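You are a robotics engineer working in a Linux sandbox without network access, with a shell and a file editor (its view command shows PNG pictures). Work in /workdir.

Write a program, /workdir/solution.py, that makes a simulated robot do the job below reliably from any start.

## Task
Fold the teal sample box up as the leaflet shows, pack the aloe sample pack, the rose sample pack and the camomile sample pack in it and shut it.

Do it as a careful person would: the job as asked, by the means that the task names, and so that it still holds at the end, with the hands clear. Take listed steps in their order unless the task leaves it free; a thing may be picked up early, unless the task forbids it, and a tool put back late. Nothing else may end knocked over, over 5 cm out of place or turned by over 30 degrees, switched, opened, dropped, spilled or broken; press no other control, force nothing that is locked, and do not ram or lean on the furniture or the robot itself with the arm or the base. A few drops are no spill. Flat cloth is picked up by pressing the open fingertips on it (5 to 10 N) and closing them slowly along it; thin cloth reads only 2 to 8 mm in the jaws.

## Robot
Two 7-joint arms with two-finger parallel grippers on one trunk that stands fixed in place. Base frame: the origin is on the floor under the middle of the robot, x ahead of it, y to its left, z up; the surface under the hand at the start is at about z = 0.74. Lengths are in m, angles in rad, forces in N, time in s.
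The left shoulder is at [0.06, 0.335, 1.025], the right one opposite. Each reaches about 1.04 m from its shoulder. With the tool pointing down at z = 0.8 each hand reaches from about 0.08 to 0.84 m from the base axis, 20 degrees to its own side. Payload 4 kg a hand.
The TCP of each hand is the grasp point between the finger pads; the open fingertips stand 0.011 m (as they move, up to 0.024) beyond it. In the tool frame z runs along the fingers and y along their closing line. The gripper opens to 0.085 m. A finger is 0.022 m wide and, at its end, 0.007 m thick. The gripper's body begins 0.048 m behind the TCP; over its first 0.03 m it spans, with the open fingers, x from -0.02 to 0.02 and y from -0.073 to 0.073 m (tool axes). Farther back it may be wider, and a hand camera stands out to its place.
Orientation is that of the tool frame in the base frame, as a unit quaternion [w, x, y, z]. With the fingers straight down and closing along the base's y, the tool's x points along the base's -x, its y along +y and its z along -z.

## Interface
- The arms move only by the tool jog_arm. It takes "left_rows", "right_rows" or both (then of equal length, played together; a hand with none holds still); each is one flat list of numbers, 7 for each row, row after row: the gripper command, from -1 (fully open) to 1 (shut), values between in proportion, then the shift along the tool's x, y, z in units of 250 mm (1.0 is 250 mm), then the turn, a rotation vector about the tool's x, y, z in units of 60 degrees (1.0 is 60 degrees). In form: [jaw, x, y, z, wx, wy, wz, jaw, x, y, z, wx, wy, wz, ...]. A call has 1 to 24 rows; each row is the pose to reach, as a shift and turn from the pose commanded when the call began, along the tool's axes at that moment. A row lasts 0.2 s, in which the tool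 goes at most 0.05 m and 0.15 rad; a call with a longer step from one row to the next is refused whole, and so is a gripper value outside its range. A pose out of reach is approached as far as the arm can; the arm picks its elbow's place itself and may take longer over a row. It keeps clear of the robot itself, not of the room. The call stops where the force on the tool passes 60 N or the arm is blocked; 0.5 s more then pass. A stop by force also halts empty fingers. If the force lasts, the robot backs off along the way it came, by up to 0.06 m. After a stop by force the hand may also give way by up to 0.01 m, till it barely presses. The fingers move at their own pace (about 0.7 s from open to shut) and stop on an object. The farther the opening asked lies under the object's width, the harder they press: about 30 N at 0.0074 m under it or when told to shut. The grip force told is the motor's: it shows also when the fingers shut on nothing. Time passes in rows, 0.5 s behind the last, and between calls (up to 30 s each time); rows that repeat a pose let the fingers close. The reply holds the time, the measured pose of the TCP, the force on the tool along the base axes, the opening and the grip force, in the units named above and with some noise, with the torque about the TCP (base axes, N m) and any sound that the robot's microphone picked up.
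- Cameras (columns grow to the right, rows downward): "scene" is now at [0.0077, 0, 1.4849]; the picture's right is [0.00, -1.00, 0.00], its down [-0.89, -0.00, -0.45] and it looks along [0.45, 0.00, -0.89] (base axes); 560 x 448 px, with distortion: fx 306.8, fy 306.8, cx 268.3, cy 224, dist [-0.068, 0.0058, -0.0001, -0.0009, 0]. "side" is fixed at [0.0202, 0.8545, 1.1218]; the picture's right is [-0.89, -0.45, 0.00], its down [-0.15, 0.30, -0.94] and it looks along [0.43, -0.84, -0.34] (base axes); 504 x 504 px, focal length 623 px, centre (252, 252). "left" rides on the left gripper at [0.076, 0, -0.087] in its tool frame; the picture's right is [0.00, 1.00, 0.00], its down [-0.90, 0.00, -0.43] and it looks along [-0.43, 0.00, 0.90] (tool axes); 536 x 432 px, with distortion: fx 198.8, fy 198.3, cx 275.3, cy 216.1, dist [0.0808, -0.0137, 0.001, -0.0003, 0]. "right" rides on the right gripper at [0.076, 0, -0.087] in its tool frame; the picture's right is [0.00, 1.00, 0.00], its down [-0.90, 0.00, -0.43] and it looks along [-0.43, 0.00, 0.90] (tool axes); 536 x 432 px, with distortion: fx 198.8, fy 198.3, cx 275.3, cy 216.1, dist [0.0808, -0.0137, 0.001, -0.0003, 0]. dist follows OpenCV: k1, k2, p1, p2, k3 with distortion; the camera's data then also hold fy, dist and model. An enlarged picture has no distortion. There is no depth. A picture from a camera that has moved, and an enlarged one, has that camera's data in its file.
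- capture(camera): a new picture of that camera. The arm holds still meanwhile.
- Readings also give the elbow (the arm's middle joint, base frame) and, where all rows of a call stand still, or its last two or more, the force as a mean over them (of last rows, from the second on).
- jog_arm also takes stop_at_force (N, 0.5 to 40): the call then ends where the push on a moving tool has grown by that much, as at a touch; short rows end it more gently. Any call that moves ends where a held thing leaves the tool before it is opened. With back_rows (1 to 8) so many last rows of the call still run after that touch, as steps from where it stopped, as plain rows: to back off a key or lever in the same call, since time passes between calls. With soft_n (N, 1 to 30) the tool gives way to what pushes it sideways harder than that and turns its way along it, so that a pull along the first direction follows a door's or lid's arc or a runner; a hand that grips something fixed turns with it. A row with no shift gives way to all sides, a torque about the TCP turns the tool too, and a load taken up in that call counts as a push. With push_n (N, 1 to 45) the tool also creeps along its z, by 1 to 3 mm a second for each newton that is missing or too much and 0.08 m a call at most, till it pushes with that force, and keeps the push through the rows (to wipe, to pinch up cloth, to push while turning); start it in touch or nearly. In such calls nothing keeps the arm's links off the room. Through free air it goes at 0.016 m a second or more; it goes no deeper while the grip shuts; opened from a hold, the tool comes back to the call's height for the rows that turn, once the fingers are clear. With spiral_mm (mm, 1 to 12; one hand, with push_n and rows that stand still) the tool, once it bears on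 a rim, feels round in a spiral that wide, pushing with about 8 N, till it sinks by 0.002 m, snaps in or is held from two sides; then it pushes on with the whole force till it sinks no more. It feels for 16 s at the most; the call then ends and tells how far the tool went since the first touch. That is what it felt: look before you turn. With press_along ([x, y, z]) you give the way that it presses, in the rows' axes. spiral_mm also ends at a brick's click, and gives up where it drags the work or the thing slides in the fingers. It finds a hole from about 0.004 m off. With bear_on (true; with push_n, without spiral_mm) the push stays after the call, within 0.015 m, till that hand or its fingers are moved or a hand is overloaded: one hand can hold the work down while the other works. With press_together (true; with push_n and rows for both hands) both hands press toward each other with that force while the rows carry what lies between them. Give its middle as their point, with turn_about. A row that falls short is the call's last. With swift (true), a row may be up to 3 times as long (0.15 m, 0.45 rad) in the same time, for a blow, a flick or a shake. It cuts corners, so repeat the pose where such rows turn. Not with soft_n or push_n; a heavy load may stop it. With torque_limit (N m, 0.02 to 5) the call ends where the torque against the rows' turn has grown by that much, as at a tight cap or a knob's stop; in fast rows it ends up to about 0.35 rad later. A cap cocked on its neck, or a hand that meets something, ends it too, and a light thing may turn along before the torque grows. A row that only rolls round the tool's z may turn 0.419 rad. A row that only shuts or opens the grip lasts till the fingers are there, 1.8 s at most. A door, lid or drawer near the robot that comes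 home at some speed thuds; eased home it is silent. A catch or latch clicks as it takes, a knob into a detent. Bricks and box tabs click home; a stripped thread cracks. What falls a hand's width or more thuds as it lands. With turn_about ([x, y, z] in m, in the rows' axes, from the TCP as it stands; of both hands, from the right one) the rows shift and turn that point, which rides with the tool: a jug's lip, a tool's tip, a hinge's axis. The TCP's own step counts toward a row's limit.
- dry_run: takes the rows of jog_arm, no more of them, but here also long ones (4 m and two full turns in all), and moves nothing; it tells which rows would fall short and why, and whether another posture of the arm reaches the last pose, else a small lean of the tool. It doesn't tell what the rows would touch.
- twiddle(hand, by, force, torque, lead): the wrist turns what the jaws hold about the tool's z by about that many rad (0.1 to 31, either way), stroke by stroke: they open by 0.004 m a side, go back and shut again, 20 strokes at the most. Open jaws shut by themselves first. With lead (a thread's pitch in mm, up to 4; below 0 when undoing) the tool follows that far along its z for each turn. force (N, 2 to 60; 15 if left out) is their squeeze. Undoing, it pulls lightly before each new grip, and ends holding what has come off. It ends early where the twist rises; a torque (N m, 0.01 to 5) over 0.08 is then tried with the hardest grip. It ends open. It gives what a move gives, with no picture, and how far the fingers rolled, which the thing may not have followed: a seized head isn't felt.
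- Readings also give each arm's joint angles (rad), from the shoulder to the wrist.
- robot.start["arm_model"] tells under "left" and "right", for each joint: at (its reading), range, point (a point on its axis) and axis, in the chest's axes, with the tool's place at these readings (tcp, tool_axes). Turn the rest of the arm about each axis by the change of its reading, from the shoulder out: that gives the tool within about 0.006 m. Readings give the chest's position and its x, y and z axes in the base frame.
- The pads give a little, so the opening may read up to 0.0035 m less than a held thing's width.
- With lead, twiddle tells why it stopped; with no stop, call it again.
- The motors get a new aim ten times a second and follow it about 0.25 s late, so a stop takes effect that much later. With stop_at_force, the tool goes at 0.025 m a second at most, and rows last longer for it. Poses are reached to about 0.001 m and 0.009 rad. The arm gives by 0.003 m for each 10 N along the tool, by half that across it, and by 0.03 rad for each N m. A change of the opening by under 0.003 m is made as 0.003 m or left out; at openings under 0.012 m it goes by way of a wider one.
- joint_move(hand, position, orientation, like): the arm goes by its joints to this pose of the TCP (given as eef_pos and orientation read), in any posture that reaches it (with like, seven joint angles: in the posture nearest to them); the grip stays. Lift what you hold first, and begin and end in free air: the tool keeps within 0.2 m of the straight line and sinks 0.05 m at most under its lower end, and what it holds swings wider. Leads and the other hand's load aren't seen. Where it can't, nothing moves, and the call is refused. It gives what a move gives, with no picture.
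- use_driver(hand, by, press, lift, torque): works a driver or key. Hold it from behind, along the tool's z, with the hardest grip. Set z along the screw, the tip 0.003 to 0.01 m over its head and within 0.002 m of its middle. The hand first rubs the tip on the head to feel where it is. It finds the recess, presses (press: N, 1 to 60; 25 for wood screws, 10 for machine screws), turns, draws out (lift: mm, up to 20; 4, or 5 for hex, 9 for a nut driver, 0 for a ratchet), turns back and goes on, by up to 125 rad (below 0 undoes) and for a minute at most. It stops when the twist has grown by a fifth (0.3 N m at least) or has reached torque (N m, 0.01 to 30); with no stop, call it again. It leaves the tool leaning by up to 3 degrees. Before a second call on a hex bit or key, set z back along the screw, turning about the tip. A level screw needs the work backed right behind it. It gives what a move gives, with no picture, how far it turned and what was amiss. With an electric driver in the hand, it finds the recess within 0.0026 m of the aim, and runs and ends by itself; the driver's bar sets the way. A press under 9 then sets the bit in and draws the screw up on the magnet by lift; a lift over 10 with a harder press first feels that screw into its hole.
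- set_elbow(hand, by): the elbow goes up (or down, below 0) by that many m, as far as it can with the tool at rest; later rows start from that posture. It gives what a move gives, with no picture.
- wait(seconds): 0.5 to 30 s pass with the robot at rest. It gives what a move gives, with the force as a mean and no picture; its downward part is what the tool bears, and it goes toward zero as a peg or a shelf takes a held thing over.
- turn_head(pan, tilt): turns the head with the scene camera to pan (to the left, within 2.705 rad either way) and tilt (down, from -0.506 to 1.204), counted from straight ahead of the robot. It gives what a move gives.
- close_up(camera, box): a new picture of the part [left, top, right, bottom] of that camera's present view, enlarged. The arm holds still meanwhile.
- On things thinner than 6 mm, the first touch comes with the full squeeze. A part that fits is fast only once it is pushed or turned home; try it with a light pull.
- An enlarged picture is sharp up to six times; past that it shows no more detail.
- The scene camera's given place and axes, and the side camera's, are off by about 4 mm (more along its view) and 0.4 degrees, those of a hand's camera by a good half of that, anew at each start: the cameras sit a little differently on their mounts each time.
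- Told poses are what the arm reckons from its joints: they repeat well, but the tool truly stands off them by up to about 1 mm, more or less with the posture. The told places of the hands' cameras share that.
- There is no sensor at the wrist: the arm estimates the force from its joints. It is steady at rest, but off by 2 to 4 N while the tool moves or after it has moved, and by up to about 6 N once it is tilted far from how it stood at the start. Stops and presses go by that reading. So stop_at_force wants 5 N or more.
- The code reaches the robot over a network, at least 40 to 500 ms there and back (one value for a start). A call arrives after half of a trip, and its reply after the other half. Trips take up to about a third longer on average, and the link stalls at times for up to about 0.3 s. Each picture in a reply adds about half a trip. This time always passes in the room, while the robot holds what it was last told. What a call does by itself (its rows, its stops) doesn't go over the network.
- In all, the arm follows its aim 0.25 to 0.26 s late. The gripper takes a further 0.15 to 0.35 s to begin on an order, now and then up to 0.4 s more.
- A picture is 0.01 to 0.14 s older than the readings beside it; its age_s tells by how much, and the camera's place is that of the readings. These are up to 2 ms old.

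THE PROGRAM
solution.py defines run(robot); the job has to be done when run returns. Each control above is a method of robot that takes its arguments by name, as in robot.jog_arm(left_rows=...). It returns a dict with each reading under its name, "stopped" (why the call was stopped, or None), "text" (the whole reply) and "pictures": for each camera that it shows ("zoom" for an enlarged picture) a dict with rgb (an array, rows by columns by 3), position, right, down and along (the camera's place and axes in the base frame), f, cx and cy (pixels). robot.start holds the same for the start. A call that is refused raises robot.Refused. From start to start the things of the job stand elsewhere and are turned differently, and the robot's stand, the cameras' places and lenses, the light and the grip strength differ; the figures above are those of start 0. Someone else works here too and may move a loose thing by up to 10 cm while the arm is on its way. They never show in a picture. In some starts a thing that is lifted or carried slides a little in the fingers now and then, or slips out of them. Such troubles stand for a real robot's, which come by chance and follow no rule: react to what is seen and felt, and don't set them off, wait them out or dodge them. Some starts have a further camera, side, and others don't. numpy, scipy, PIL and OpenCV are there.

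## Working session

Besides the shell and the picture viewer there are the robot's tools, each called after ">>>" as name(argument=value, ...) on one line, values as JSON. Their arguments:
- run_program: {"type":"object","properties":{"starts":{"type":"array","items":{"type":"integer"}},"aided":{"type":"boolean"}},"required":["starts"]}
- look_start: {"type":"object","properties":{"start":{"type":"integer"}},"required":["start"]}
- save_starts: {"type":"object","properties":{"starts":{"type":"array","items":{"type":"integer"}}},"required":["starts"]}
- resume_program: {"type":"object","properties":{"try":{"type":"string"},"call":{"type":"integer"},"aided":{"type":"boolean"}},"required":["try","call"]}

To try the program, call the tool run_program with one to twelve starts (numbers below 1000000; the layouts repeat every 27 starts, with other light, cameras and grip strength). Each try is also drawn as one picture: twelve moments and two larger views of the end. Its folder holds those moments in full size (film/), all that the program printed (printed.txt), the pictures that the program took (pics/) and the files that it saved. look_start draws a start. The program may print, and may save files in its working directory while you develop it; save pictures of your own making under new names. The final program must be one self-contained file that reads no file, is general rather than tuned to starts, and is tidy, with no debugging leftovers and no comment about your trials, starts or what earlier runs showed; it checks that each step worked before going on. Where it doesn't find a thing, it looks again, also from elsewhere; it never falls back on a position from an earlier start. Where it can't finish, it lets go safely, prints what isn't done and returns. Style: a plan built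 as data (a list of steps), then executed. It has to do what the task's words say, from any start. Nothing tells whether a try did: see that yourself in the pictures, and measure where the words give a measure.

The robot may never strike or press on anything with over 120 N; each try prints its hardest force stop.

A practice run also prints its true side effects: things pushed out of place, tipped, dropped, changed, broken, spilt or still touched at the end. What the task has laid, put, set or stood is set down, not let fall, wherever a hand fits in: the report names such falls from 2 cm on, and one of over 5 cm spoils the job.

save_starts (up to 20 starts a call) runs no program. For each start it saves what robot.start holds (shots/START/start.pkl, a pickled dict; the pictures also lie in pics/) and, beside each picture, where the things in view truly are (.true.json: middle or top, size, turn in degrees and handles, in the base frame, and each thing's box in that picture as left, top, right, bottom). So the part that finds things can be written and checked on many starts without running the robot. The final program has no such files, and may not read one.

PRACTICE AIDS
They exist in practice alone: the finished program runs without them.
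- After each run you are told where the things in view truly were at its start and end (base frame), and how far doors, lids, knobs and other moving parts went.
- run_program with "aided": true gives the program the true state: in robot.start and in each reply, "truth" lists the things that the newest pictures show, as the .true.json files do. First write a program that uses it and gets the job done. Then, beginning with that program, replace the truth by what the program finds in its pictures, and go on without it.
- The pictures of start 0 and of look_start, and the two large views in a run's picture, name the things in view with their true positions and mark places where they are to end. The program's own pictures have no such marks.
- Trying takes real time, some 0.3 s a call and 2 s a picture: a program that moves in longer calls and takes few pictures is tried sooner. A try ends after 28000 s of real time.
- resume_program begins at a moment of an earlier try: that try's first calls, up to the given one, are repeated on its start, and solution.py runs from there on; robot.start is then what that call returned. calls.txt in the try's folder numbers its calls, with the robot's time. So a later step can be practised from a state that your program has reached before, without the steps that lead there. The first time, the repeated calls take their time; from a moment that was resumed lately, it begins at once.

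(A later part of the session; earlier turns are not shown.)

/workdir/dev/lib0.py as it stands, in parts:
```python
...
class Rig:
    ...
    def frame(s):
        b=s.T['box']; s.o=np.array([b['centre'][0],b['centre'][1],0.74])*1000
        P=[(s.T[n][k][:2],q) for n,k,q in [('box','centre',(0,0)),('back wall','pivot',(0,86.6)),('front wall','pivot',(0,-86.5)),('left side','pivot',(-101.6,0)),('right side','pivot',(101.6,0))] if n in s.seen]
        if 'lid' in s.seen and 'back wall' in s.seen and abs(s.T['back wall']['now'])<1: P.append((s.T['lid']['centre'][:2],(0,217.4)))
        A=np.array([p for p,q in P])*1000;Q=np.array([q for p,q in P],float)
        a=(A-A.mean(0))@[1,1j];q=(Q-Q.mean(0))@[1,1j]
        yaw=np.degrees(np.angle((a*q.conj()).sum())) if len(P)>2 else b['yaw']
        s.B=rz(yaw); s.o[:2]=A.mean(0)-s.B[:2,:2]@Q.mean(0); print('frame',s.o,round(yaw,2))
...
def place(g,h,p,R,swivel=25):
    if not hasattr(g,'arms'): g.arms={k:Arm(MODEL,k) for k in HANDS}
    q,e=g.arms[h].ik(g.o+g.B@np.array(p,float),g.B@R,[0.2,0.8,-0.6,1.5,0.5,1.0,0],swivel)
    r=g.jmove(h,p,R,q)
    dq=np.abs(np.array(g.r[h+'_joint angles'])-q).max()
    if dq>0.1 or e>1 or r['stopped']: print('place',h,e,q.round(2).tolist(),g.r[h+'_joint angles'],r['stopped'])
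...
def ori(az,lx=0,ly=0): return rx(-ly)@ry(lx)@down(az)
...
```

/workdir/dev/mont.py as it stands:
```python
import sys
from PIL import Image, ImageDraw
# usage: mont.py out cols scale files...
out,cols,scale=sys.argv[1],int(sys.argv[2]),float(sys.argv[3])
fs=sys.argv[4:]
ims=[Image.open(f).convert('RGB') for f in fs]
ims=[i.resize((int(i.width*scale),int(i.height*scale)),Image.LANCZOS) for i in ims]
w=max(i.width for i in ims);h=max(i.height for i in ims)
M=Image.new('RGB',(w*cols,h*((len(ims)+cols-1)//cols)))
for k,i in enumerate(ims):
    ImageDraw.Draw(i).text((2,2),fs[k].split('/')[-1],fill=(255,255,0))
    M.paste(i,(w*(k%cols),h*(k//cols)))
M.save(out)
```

View /workdir/pics/m.png

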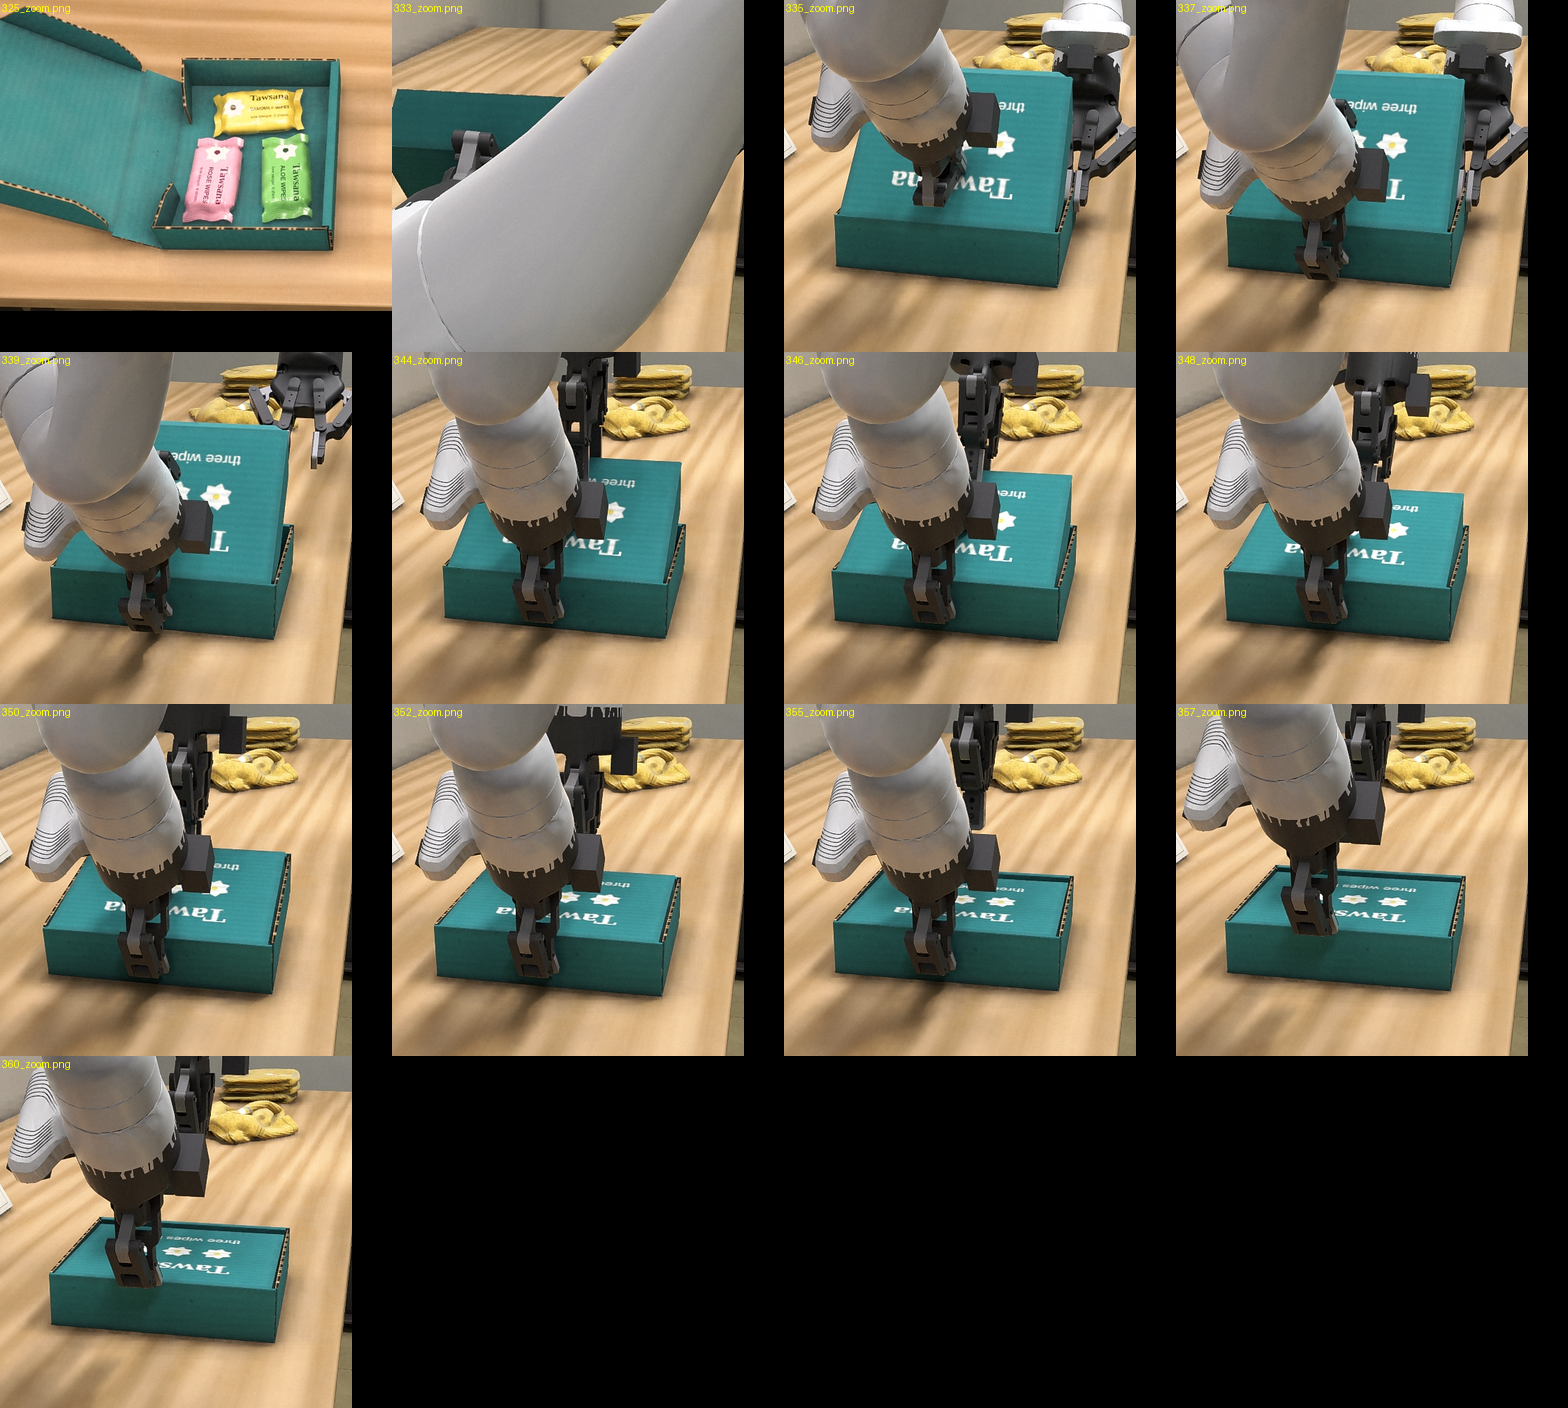

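View /workdir/runs/030_start26/film.png

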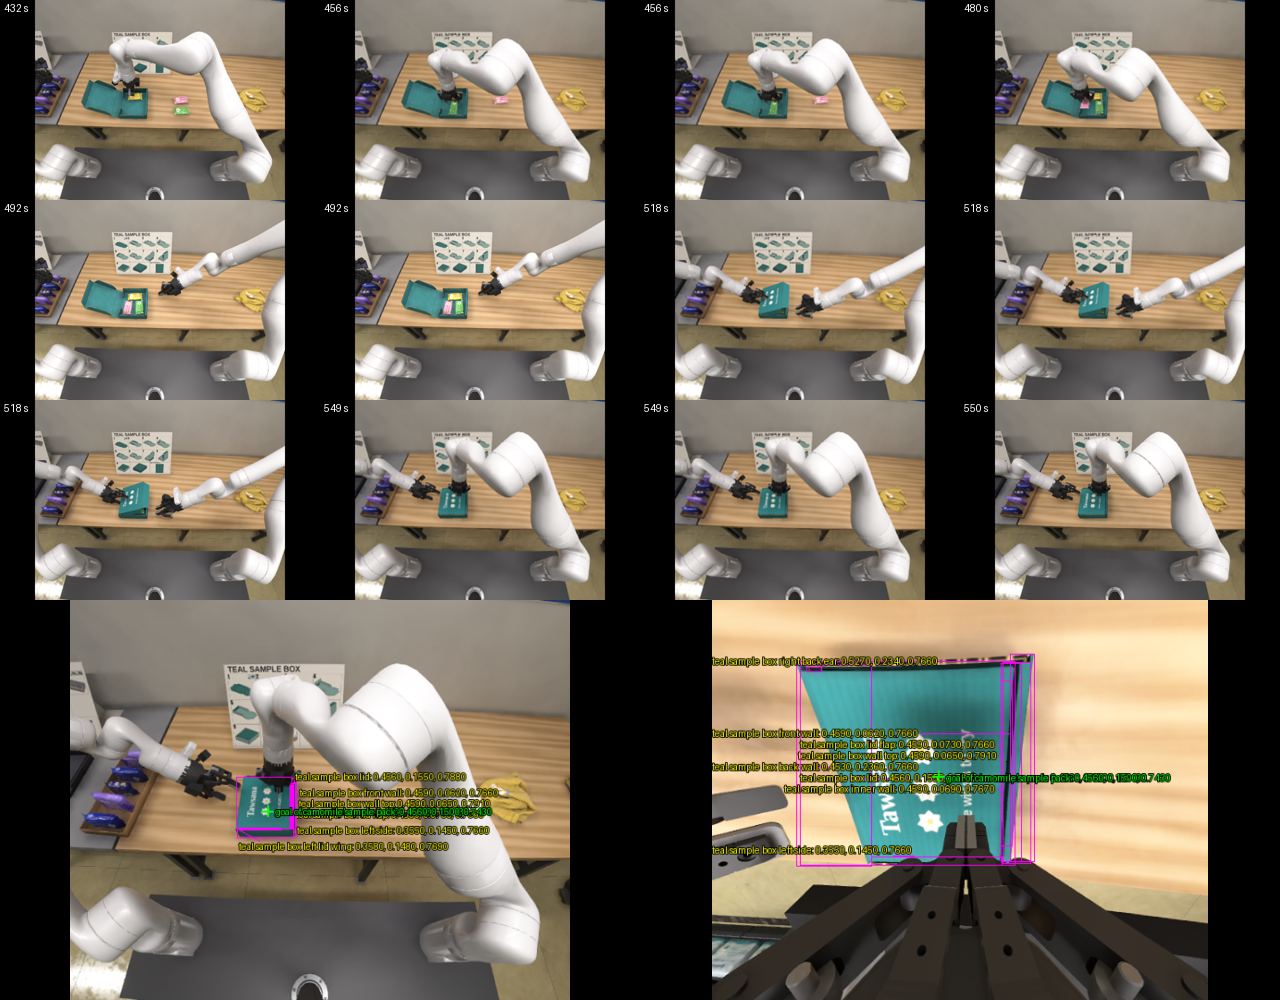

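```bash
cd /workdir
python3 - <<'E'
import json,glob,collections
names=collections.Counter()
for s in range(27):
    T={}
    for f in glob.glob(f'shots/{s}/pics/*.true.json'):
        for t in json.load(open(f))['things']: T[t['name']]=t
    for n in T: names[n]+=1
print(names)
E
ls shots/0 shots/0/pics
```

```text
Counter({'teal sample box': 27, 'aloe sample pack': 27, 'teal sample box inside': 27, 'rose sample pack': 27, 'camomile sample pack': 27, 'teal sample box back wall': 27, 'teal sample box right side': 26, 'teal sample box right back ear': 26, 'teal sample box lid': 26, 'teal sample box left side': 24, 'teal sample box front wall': 23, 'teal sample box wall top': 23, 'teal sample box left back ear': 22, 'teal sample box right lid wing': 20, 'teal sample box inner wall': 19, 'teal sample box right front ear': 17, 'teal sample box left lid wing': 15, 'sample box leaflet': 12, 'teal sample box left front ear': 11, 'teal sample box lid flap': 6})
shots/0:
pics
start.pkl

shots/0/pics:
000_left.json
000_left.png
000_left.true.json
000_right.json
000_right.png
000_right.true.json
000_scene.json
000_scene.png
000_scene.true.json
000_side.json
000_side.png
000_side.true.json
```

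```bash
cd /workdir && python3 dev/mont.py pics/m.png 4 0.7 $(for s in 0 1 2 3 4 5 6 7 8 9 10 11 12 13 14 15; do ls shots/$s/pics/*scene.png; done)
```

```text
(no output)
```

View /workdir/pics/m.png

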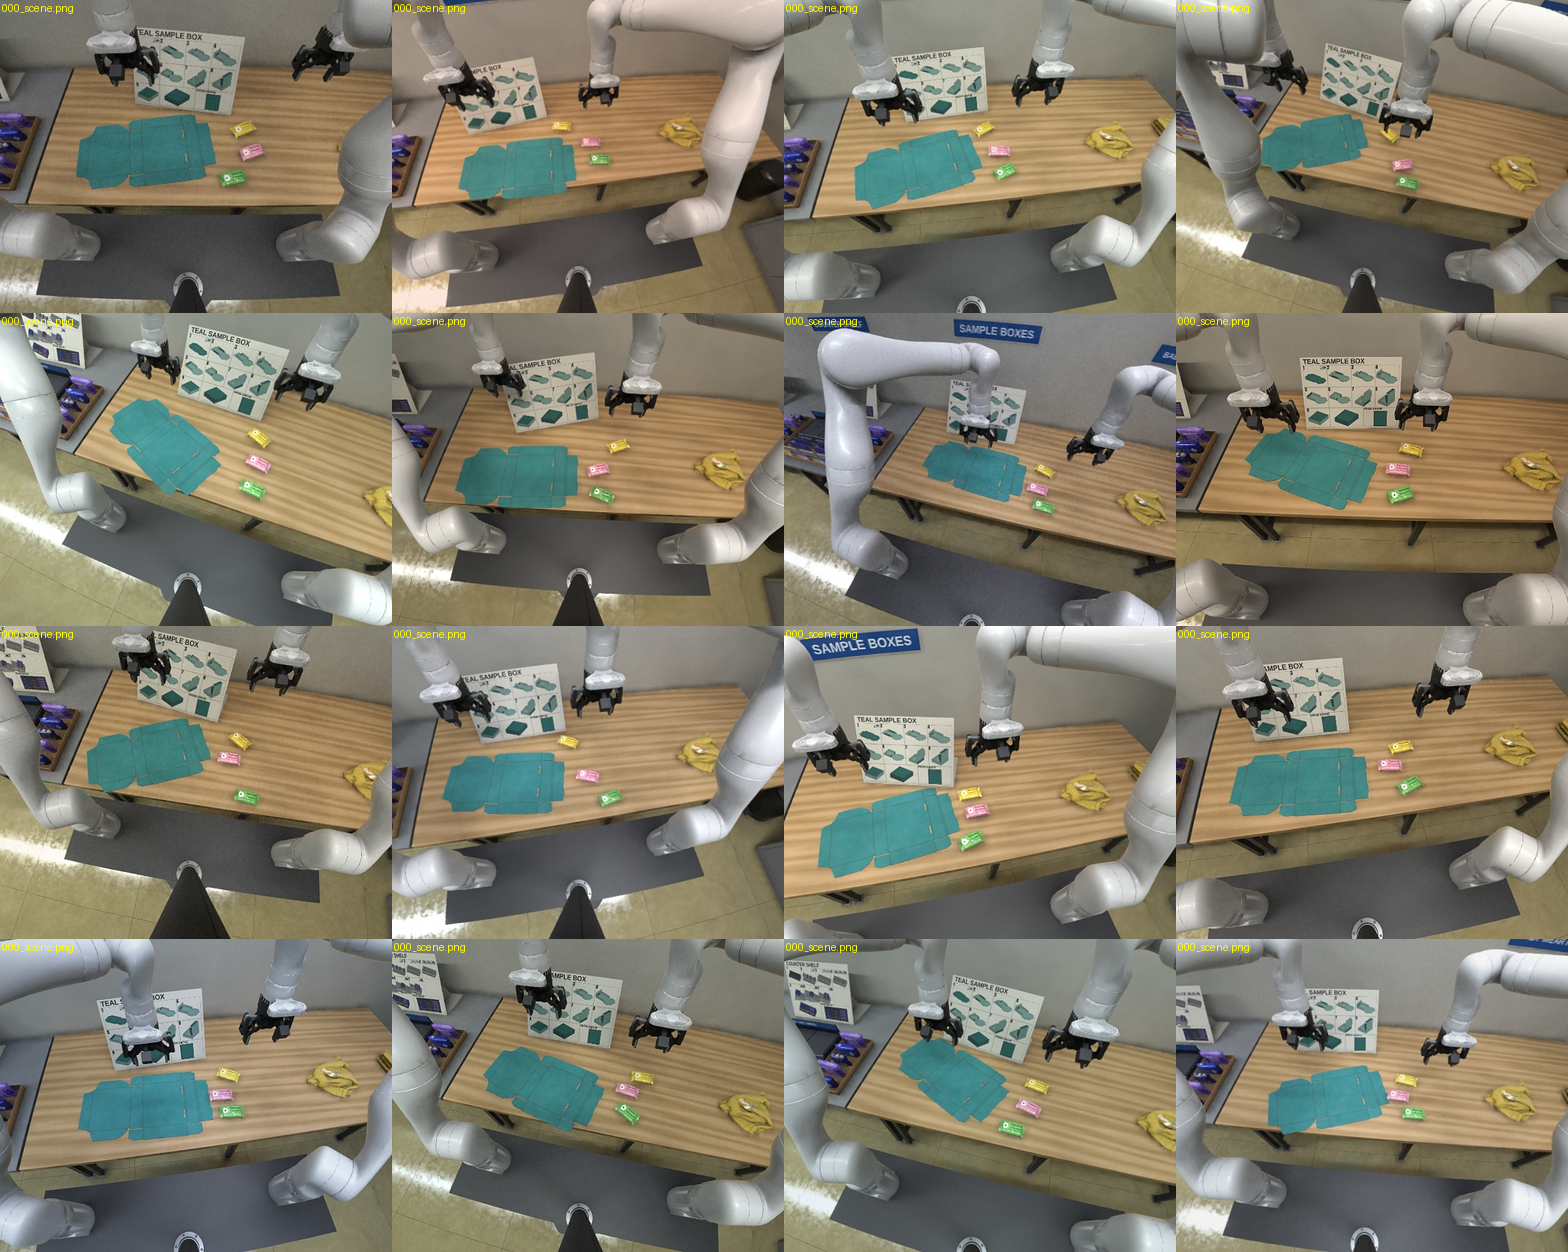

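```bash
cd /workdir && cat > dev/e2.py <<'E'
def run(robot):
    g=Rig(robot); g.frame()
    robot.turn_head(pan=0.9,tilt=0.7); robot.capture(camera='scene')
    place(g,'left',(-150,150,200),ori(90,0,-60)); robot.capture(camera='left'); robot.close_up(camera='left',box=[150,30,400,230])
    robot.capture(camera='scene'); robot.close_up(camera='scene',box=[100,100,400,340])
    place(g,'right',(-100,100,120),ori(90,0,-90)); robot.capture(camera='right'); robot.close_up(camera='right',box=[150,30,400,230])
E
cat dev/lib0.py dev/s1.py dev/e2.py > solution.py; cat shots/0/pics/000_scene.json; cat shots/0/pics/000_left.json; cat dev/rect.py; python3 - <<'E'
import pickle
s=pickle.load(open('/workdir/shots/3/start.pkl','rb'))
print(s.keys()); print({k:v for k,v in s['pictures']['scene'].items() if k!='rgb'}); print(s['text'])
E
```

```text
{"position": [0.0077, 0.0, 1.4849], "right": [0.0012, -1.0, 0.0], "down": [-0.8908, -0.001, -0.4544], "along": [0.4544, 0.0005, -0.8908], "f": 306.8, "cx": 268.3, "cy": 224.0, "fy": 306.8, "dist": [-0.068, 0.0058, -0.0001, -0.0009, 0], "model": "radial", "age_s": 0.019}{"position": [0.3608, 0.1447, 1.1619], "right": [-0.0002, 1.0, 0.0011], "down": [0.9023, -0.0003, 0.4311], "along": [0.4311, 0.0011, -0.9023], "f": 198.8, "cx": 275.3, "cy": 216.1, "fy": 198.3, "dist": [0.0808, -0.0137, 0.001, -0.0003, 0], "model": "radial", "age_s": 0.039}import json,numpy as np,cv2
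c=np.array([0.548,0.175]);a=np.radians(-18.8)
R=np.array([[np.cos(a),-np.sin(a)],[np.sin(a),np.cos(a)]])
S=2.8
X,Y=np.meshgrid(np.arange(170,-170,-1/S),np.arange(360,-210,-1/S),indexing='ij')
P=np.dstack([X,Y])/1000@R.T+c
P=np.dstack([P,np.full(X.shape,0.7427)])
out=np.zeros(X.shape+(3,),np.uint8)
for n in ('006','007'):
    j=json.load(open(f'runs/003_start7/pics/{n}_zoom.json'));im=cv2.imread(f'runs/003_start7/pics/{n}_zoom.png')
    d=P-j['position'];z=d@j['along']
    u=d@j['right']/z*j['f']+j['cx'];v=d@j['down']/z*j['f']+j['cy']
    w=cv2.remap(im,u.astype('f'),v.astype('f'),cv2.INTER_CUBIC)
    m=(u>1)&(v>1)&(u<im.shape[1]-2)&(v<im.shape[0]-2)
    out[m]=w[m]
for x in range(-150,151,50):
    for y in range(-200,351,50):
        p=(int((360-y)*S),int((170-x)*S));cv2.drawMarker(out,p,(0,0,255),cv2.MARKER_CROSS,7)
        if x==0 or y==0: cv2.putText(out,f'{x},{y}',p,0,0.4,(255,255,255))
cv2.imwrite('pics/rect.png',out)
dict_keys(['stopped', 'text', 'clock', 'left_eef_pos', 'left_orientation', 'left_ft_force', 'left_wrist_torque', 'left_finger_gap', 'left_grip_force', 'left_joint angles', 'left_elbow', 'right_eef_pos', 'right_orientation', 'right_ft_force', 'right_wrist_torque', 'right_finger_gap', 'right_grip_force', 'right_joint angles', 'right_elbow', 'chest position', 'chest axes', 'head pan, tilt', 'pictures', 'arm_model'])
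{'position': array([0.0105, 0.0144, 1.489 ]), 'right': array([ 0.2128, -0.9771,  0.    ]), 'down': array([-0.8408, -0.1831, -0.5094]), 'along': array([ 0.4978,  0.1084, -0.8605]), 'f': 258.2, 'cx': 268.3, 'cy': 224.0, 'fy': 258.2, 'dist': array([-0.068 ,  0.0058, -0.0001, -0.0009,  0.    ]), 'model': 'radial', 'age_s': 0.078}
clock: 0.0
left_eef_pos: [0.4764, 0.3826, 1.0644]
left_orientation: [0.001, -0.001, 1.0, 0.0]
left_ft_force: [0.0, 0.0, 0.0]
left_wrist_torque: [0.0, 0.0, 0.0]
left_finger_gap: 0.0853
left_grip_force: 0.0
left_joint angles: [0.654, 0.407, 1.164, 1.515, -0.374, 1.464, -2.623]
left_elbow: [0.2023, 0.233, 1.409]
right_eef_pos: [0.3751, -0.0289, 1.0554]
right_orientation: [0.0, 0.0, 1.0, 0.0]
right_ft_force: [0.0, 0.0, 0.0]
right_wrist_torque: [0.0, 0.0, 0.0]
right_finger_gap: 0.0853
right_grip_force: 0.0
right_joint angles: [0.691, 0.311, -0.096, 1.456, 0.03, 1.375, 2.354]
right_elbow: [0.1619, -0.2519, 1.4261]
chest position: [-0.0001, -0.0002, 1.0248]
chest axes: [[1.0, 0.0004, 0.0], [-0.0004, 1.0, 0.0], [0.0, 0.0, 1.0]]
head pan, tilt: [0.215, 1.037]
```

>>> run_program(starts=[26], aided=true)

```text
start 26: the program ran to its end; ended at 31 s after 10 calls; force stops 0; side effects: none; picture: runs/031_start26/film.png
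truly, at the start (base frame, m): teal sample box middle [0.484, 0.105, 0.741], turned 2.0 degrees; aloe sample pack middle [0.409, -0.161, 0.752], turned -88.0 degrees; teal sample box inside top [0.484, 0.107, 0.743], turned 2.0 degrees; rose sample pack middle [0.492, -0.164, 0.752], turned -82.0 degrees; camomile sample pack middle [0.632, -0.136, 0.752], turned -95.0 degrees; teal sample box inner wall middle [0.488, -0.061, 0.741], turned to -0.0 degrees (shut 90.0, open 0.0); teal sample box wall top middle [0.488, -0.034, 0.741], turned to -0.0 degrees (shut 90.0, open 0.0); teal sample box back wall middle [0.481, 0.216, 0.741], turned to -0.0 degrees (shut 90.0, open 0.0); teal sample box right back ear middle [0.606, 0.219, 0.741], turned to 0.0 degrees (shut 90.0, open 0.0); teal sample box front wall middle [0.487, -0.006, 0.741], turned to -0.0 degrees (shut 90.0, open 0.0); teal sample box right side middle [0.61, 0.109, 0.741], turned to 0.0 degrees (shut 90.0, open 0.0); teal sample box lid middle [0.478, 0.322, 0.741], turned to 0.0 degrees (shut 90.0, open 0.0); teal sample box right front ear middle [0.613, -0.004, 0.741], turned to -0.0 degrees (shut 90.0, open 0.0); teal sample box left back ear middle [0.355, 0.212, 0.741], turned to 0.0 degrees (shut 90.0, open 0.0); teal sample box right lid wing middle [0.593, 0.329, 0.741], turned to 0.0 degrees (shut 90.0, open 0.0); teal sample box left side middle [0.358, 0.102, 0.741], turned to 0.0 degrees (shut 90.0, open 0.0)
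truly, at the end (base frame, m): teal sample box middle [0.484, 0.105, 0.741], turned 2.0 degrees; aloe sample pack middle [0.409, -0.161, 0.752], turned -88.0 degrees; teal sample box inside top [0.484, 0.107, 0.743], turned 2.0 degrees; rose sample pack middle [0.492, -0.164, 0.752], turned -82.0 degrees; camomile sample pack middle [0.632, -0.136, 0.752], turned -95.0 degrees; teal sample box left back ear middle [0.355, 0.212, 0.741], turned to 0.0 degrees (shut 90.0, open 0.0); teal sample box back wall middle [0.481, 0.216, 0.741], turned to -0.0 degrees (shut 90.0, open 0.0); teal sample box left side middle [0.358, 0.102, 0.741], turned to 0.0 degrees (shut 90.0, open 0.0); teal sample box left lid wing middle [0.362, 0.322, 0.741], turned to 0.0 degrees (shut 90.0, open 0.0); teal sample box lid middle [0.478, 0.322, 0.741], turned to 0.0 degrees (shut 90.0, open 0.0); teal sample box left front ear middle [0.361, -0.011, 0.741], turned to -0.0 degrees (shut 90.0, open 0.0); teal sample box right back ear middle [0.606, 0.219, 0.741], turned to 0.0 degrees (shut 90.0, open 0.0); teal sample box front wall middle [0.487, -0.006, 0.741], turned to -0.0 degrees (shut 90.0, open 0.0); teal sample box lid flap middle [0.475, 0.424, 0.741], turned to 0.0 degrees (shut 90.0, open 0.0); teal sample box right side middle [0.61, 0.109, 0.741], turned to 0.0 degrees (shut 90.0, open 0.0); teal sample box right lid wing middle [0.593, 0.329, 0.741], turned to 0.0 degrees (shut 90.0, open 0.0)
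truly, parts that move: teal sample box inner wall turns from 90 (shut) to 0 (open) degrees: -0 at the start, -0 to -0 on the way, -0 at the end; teal sample box wall top turns from 90 (shut) to 0 (open) degrees: -0 at the start, -0 to -0 on the way, -0 at the end; teal sample box back wall turns from 90 (shut) to 0 (open) degrees: -0 at the start, -0 to -0 on the way, -0 at the end; teal sample box right back ear turns from 90 (shut) to 0 (open) degrees: 0 at the start, 0 to 0 on the way, 0 at the end; teal sample box front wall turns from 90 (shut) to 0 (open) degrees: -0 at the start, -0 to -0 on the way, -0 at the end; teal sample box right side turns from 90 (shut) to 0 (open) degrees: 0 at the start, 0 to 0 on the way, 0 at the end; teal sample box lid turns from 90 (shut) to 0 (open) degrees: 0 at the start, 0 to 0 on the way, 0 at the end; teal sample box right front ear turns from 90 (shut) to 0 (open) degrees: -0 at the start, -0 to -0 on the way, -0 at the end
frame [483.7 105.1 740. ] 1.57
place left 0.043339696576538245 [0.5, 0.78, -0.61, 1.84, 0.71, 1.78, -3.09] [0.579, 0.747, -0.48, 1.84, 0.682, 1.723, -3.023] None
```

```bash
cd /workdir; ls runs/031_start26/pics/*.png; python3 dev/mont.py pics/m.png 3 1 $(ls runs/031_start26/pics/*.png | tail -7)
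```

```text
runs/031_start26/pics/000_left.png
runs/031_start26/pics/000_right.png
runs/031_start26/pics/000_scene.png
runs/031_start26/pics/000_side.png
runs/031_start26/pics/002_scene.png
runs/031_start26/pics/005_left.png
runs/031_start26/pics/006_zoom.png
runs/031_start26/pics/007_scene.png
runs/031_start26/pics/008_zoom.png
runs/031_start26/pics/011_right.png
runs/031_start26/pics/012_zoom.png
```

View /workdir/pics/m.png

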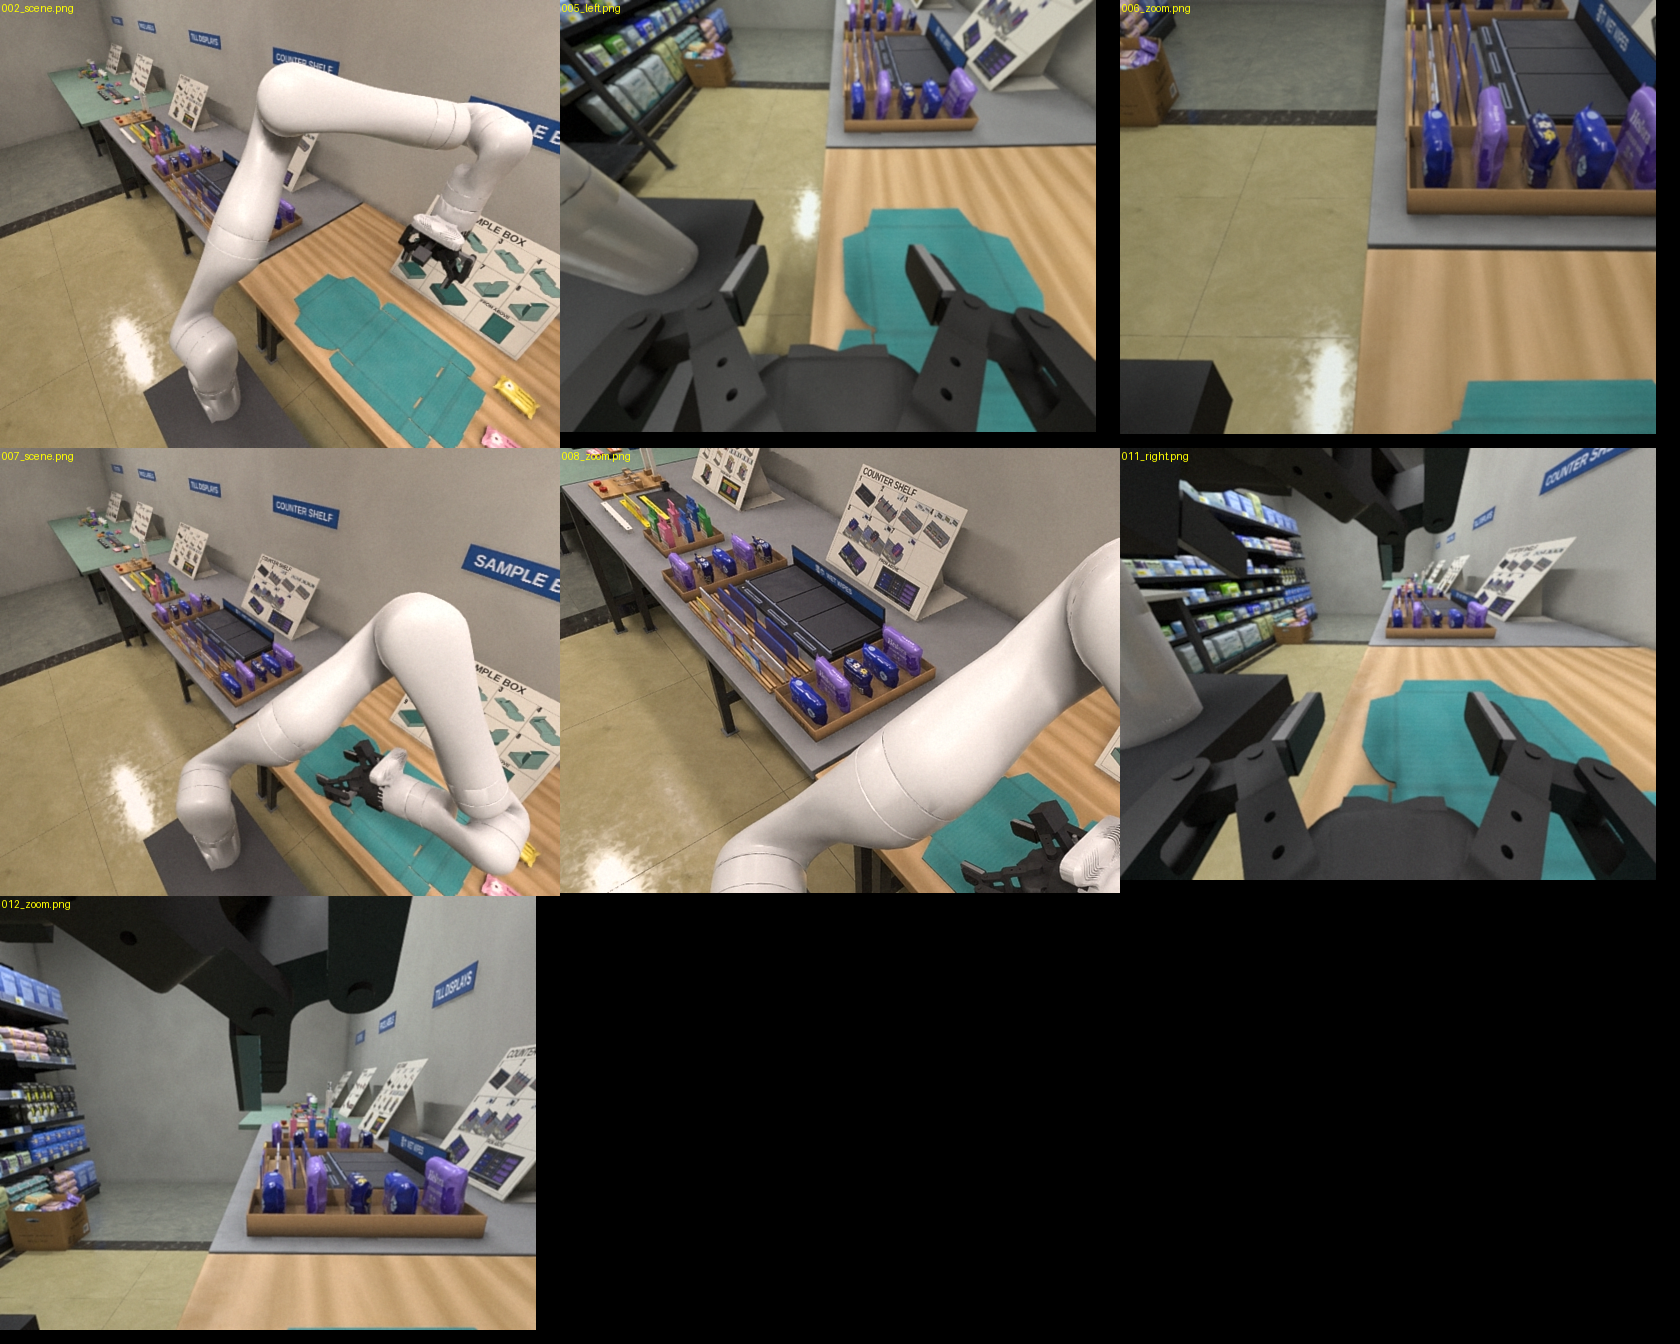

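```bash
cd /workdir && python3 - <<'E'
import json,numpy as np
np.set_printoptions(precision=0,suppress=True)
def ray(n,u,v):
    j=json.load(open(f'runs/031_start26/pics/{n}_zoom.json'))
    d=np.array(j['along'])+np.array(j['right'])*(u-j['cx'])/j['f']+np.array(j['down'])*(v-j['cy'])/j['f']
    return np.array(j['position'])*1000,d/np.linalg.norm(d)
def tri(*rs):
    A=sum(np.eye(3)-np.outer(d,d) for p,d in rs);b=sum((np.eye(3)-np.outer(d,d))@p for p,d in rs);return np.linalg.solve(A,b)-[0,0,740]
print('tall pack top',tri(ray('008',912-560,640-448),ray('012',447,1160-896)))
print('tall pack2 top',tri(ray('008',840-560,668-448),ray('012',317,1159-896)))
print('tray near corner foot',tri(ray('008',817-560,741-448),ray('012',247,1237-896)))
print('tray far corner foot',tri(ray('008',934-560,677-448),ray('012',485,1237-896)))
print('counter corner',tri(ray('008',813-560,777-448),ray('012',209,1251-896)))
print('leaflet2 foot',tri(ray('008',921-560,619-448),ray('012',503,1202-896)))
p,d=ray('008',968-560,507-448);print([ (p+d*(740+h-p[2])/d[2]-[0,0,740]) for h in (265,285)])
print(open('runs/031_start26/pics/008_zoom.json').read())
E
```

```text
tall pack top [619. 734. 109.]
tall pack2 top [444. 752. 107.]
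tray near corner foot [345. 695.   9.]
tray far corner foot [669. 700.   8.]
counter corner [296. 629.   8.]
leaflet2 foot [784. 882.  17.]
[array([965., 915., 265.]), array([927., 882., 285.])]
{"position": [-0.0027, 0.0673, 1.5151], "right": [0.7841, -0.6206, 0.0], "down": [-0.4, -0.5053, -0.7646], "along": [0.4746, 0.5995, -0.6445], "f": 521.7, "cx": 314.5, "cy": 230.3, "age_s": 0.052}
```

```bash
cd /workdir && python3 - <<'E'
import json,glob,collections
S=collections.defaultdict(collections.Counter)
for s in range(27):
    T={}
    for f in glob.glob(f'shots/{s}/pics/*.true.json'):
        for t in json.load(open(f))['things']: T[t['name']]=t
    for n,t in T.items(): S[n][(tuple(t.get('size',())),t['centre'][2])]+=1
for n in S: print(n,dict(S[n]))
print(T['teal sample box lid']); print(T['teal sample box'])
E
python3 dev/rect.py
```

```text
Traceback (most recent call last):
  File "<stdin>", line 7, in <module>
KeyError: 'centre'
```

View /workdir/pics/rect.png

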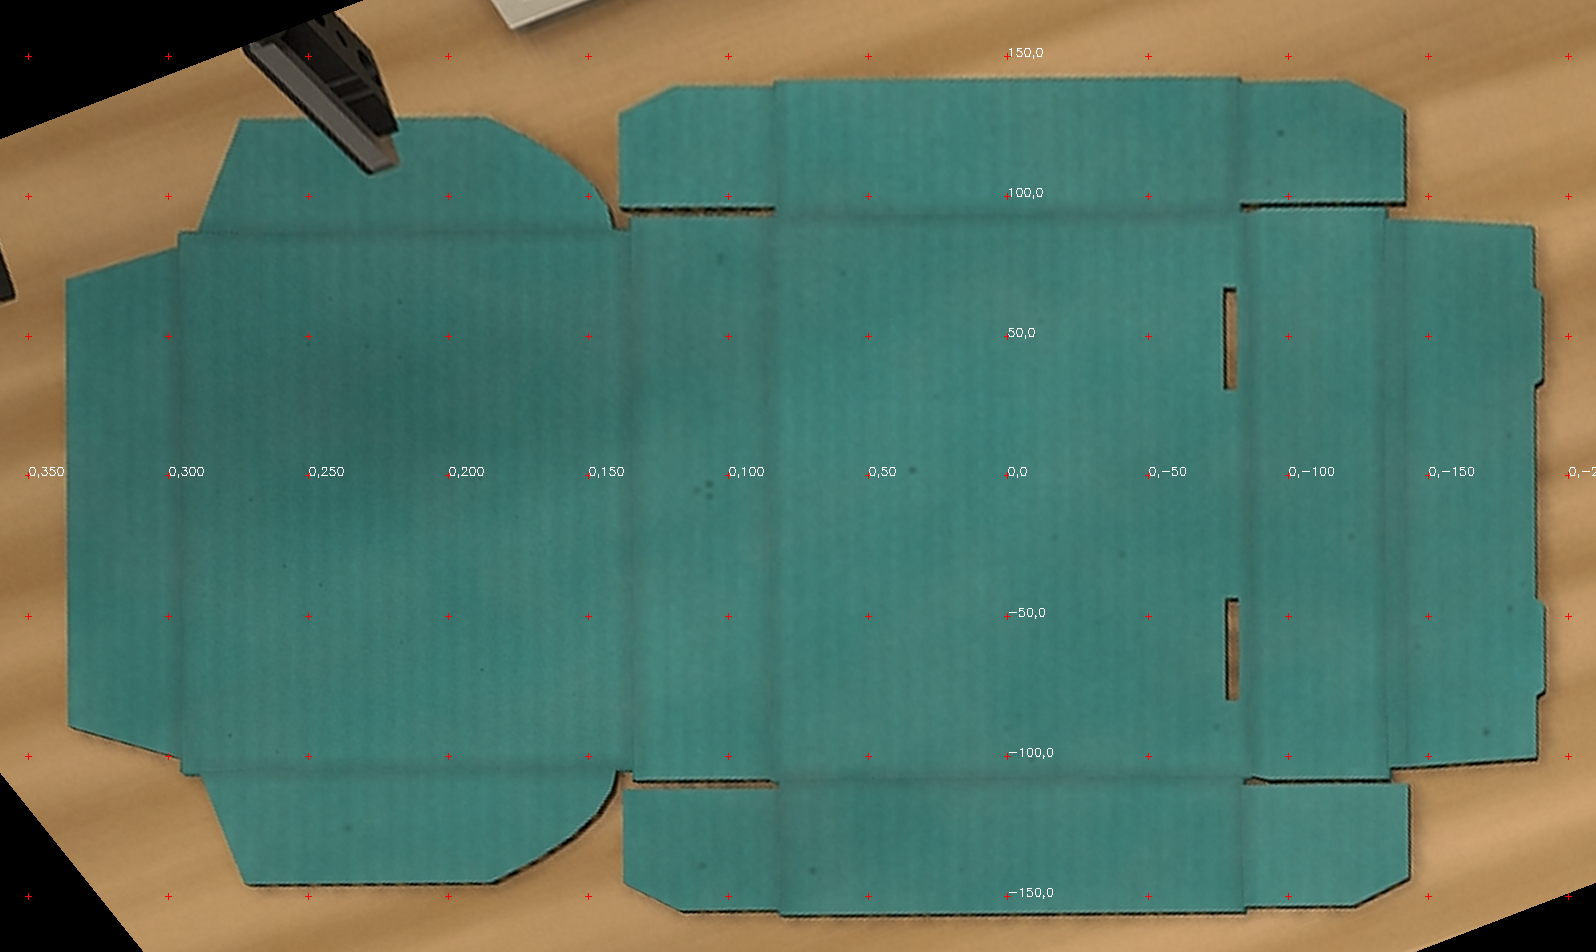

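```bash
cd /workdir && python3 - <<'E'
import json,glob,collections,pickle,numpy as np,cv2
S=collections.defaultdict(collections.Counter)
C=collections.defaultdict(list)
for s in range(27):
    T={}
    for f in glob.glob(f'shots/{s}/pics/*.true.json'):
        for t in json.load(open(f))['things']: T[t['name']]=t
    for n,t in T.items(): S[n][(tuple(t.get('size',())),t.get('centre',[0,0,0])[2])]+=1
    st=pickle.load(open(f'shots/{s}/start.pkl','rb'))
    for cam in ('scene','left','right'):
        c=st['pictures'][cam]; seen=[t['name'] for t in json.load(open(f'shots/{s}/pics/000_{cam}.true.json'))['things']]
        for n in ('teal sample box','aloe sample pack','rose sample pack','camomile sample pack','wood'):
            if n=='wood':
                if 'rose sample pack' not in seen: continue
                p=np.array(T['rose sample pack']['centre'])-[0,0.1,0.01]
            elif n not in seen: continue
            else: p=np.array(T[n]['centre'])
            R=np.array([c['right'],c['down'],c['along']]);d=R@(p-c['position'])
            uv=cv2.projectPoints(d[None],np.zeros(3),np.zeros(3),np.array([[c['f'],0,c['cx']],[0,c['fy'],c['cy']],[0,0,1]]),c['dist'])[0].ravel().round().astype(int)
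            if not(4<uv[0]<530 and 4<uv[1]<425): continue
            col=np.median(c['rgb'][uv[1]-4:uv[1]+5,uv[0]-4:uv[0]+5].reshape(-1,3),0)
            if np.ptp(col)>25: C[n].append(col)
for n in S: print(n,dict(S[n]))
for n,v in C.items():
    v=np.array(v); h=cv2.cvtColor(v[None].astype('f')/255,cv2.COLOR_RGB2HSV)[0]
    print(n,len(v),'rgb',np.median(v,0),'H',np.percentile(h[:,0],[0,5,50,95,100]).round(),'S',np.percentile(h[:,1],[0,5,50,95,100]).round(2),'V',np.percentile(h[:,2],[0,50,100]).round(2))
v=np.array(C['teal sample box']);print(np.percentile((v[:,1:].min(1)-v[:,0])/(v[:,1]+20),[0,5,50,100]))
E
```

```text
teal sample box {((0.203, 0.173, 0.003), 0.741): 27}
aloe sample pack {((0.1, 0.024, 0.052), 0.752): 27}
teal sample box inside {((0.176, 0.136), 0): 27}
rose sample pack {((0.1, 0.024, 0.052), 0.752): 27}
camomile sample pack {((0.1, 0.024, 0.052), 0.752): 27}
teal sample box back wall {((), 0.741): 27}
teal sample box right side {((), 0.741): 26}
teal sample box right back ear {((), 0.741): 26}
teal sample box left side {((), 0.741): 24}
teal sample box left back ear {((), 0.741): 22}
teal sample box front wall {((), 0.741): 23}
teal sample box lid {((), 0.741): 26}
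teal sample box wall top {((), 0.741): 23}
teal sample box right front ear {((), 0.741): 17}
teal sample box right lid wing {((), 0.741): 20}
sample box leaflet {((0.42, 0.193, 0.265), 0.873): 12}
teal sample box inner wall {((), 0.741): 19}
teal sample box left front ear {((), 0.741): 11}
teal sample box left lid wing {((), 0.741): 15}
teal sample box lid flap {((), 0.741): 6}
teal sample box 77 rgb [ 67. 140. 142.] H [172. 174. 180. 186. 189.] S [0.46 0.48 0.53 0.56 0.6 ] V [0.43 0.56 1.  ]
aloe sample pack 64 rgb [143.5 200.5 127.5] H [ 92.  97. 108. 121. 127.] S [0.14 0.2  0.36 0.44 0.47] V [0.62 0.79 0.99]
rose sample pack 74 rgb [235.5 170.5 188.5] H [  2. 322. 342. 352. 352.] S [0.14 0.19 0.27 0.33 0.38] V [0.7  0.92 1.  ]
camomile sample pack 80 rgb [230. 204.  90.] H [39. 45. 50. 57. 60.] S [0.29 0.45 0.6  0.66 0.7 ] V [0.69 0.9  1.  ]
wood 69 rgb [170. 137.  98.] H [24. 30. 34. 38. 49.] S [0.31 0.34 0.42 0.49 0.51] V [0.5  0.67 1.  ]
[0.37583893 0.39642094 0.45283019 0.48979592]
```

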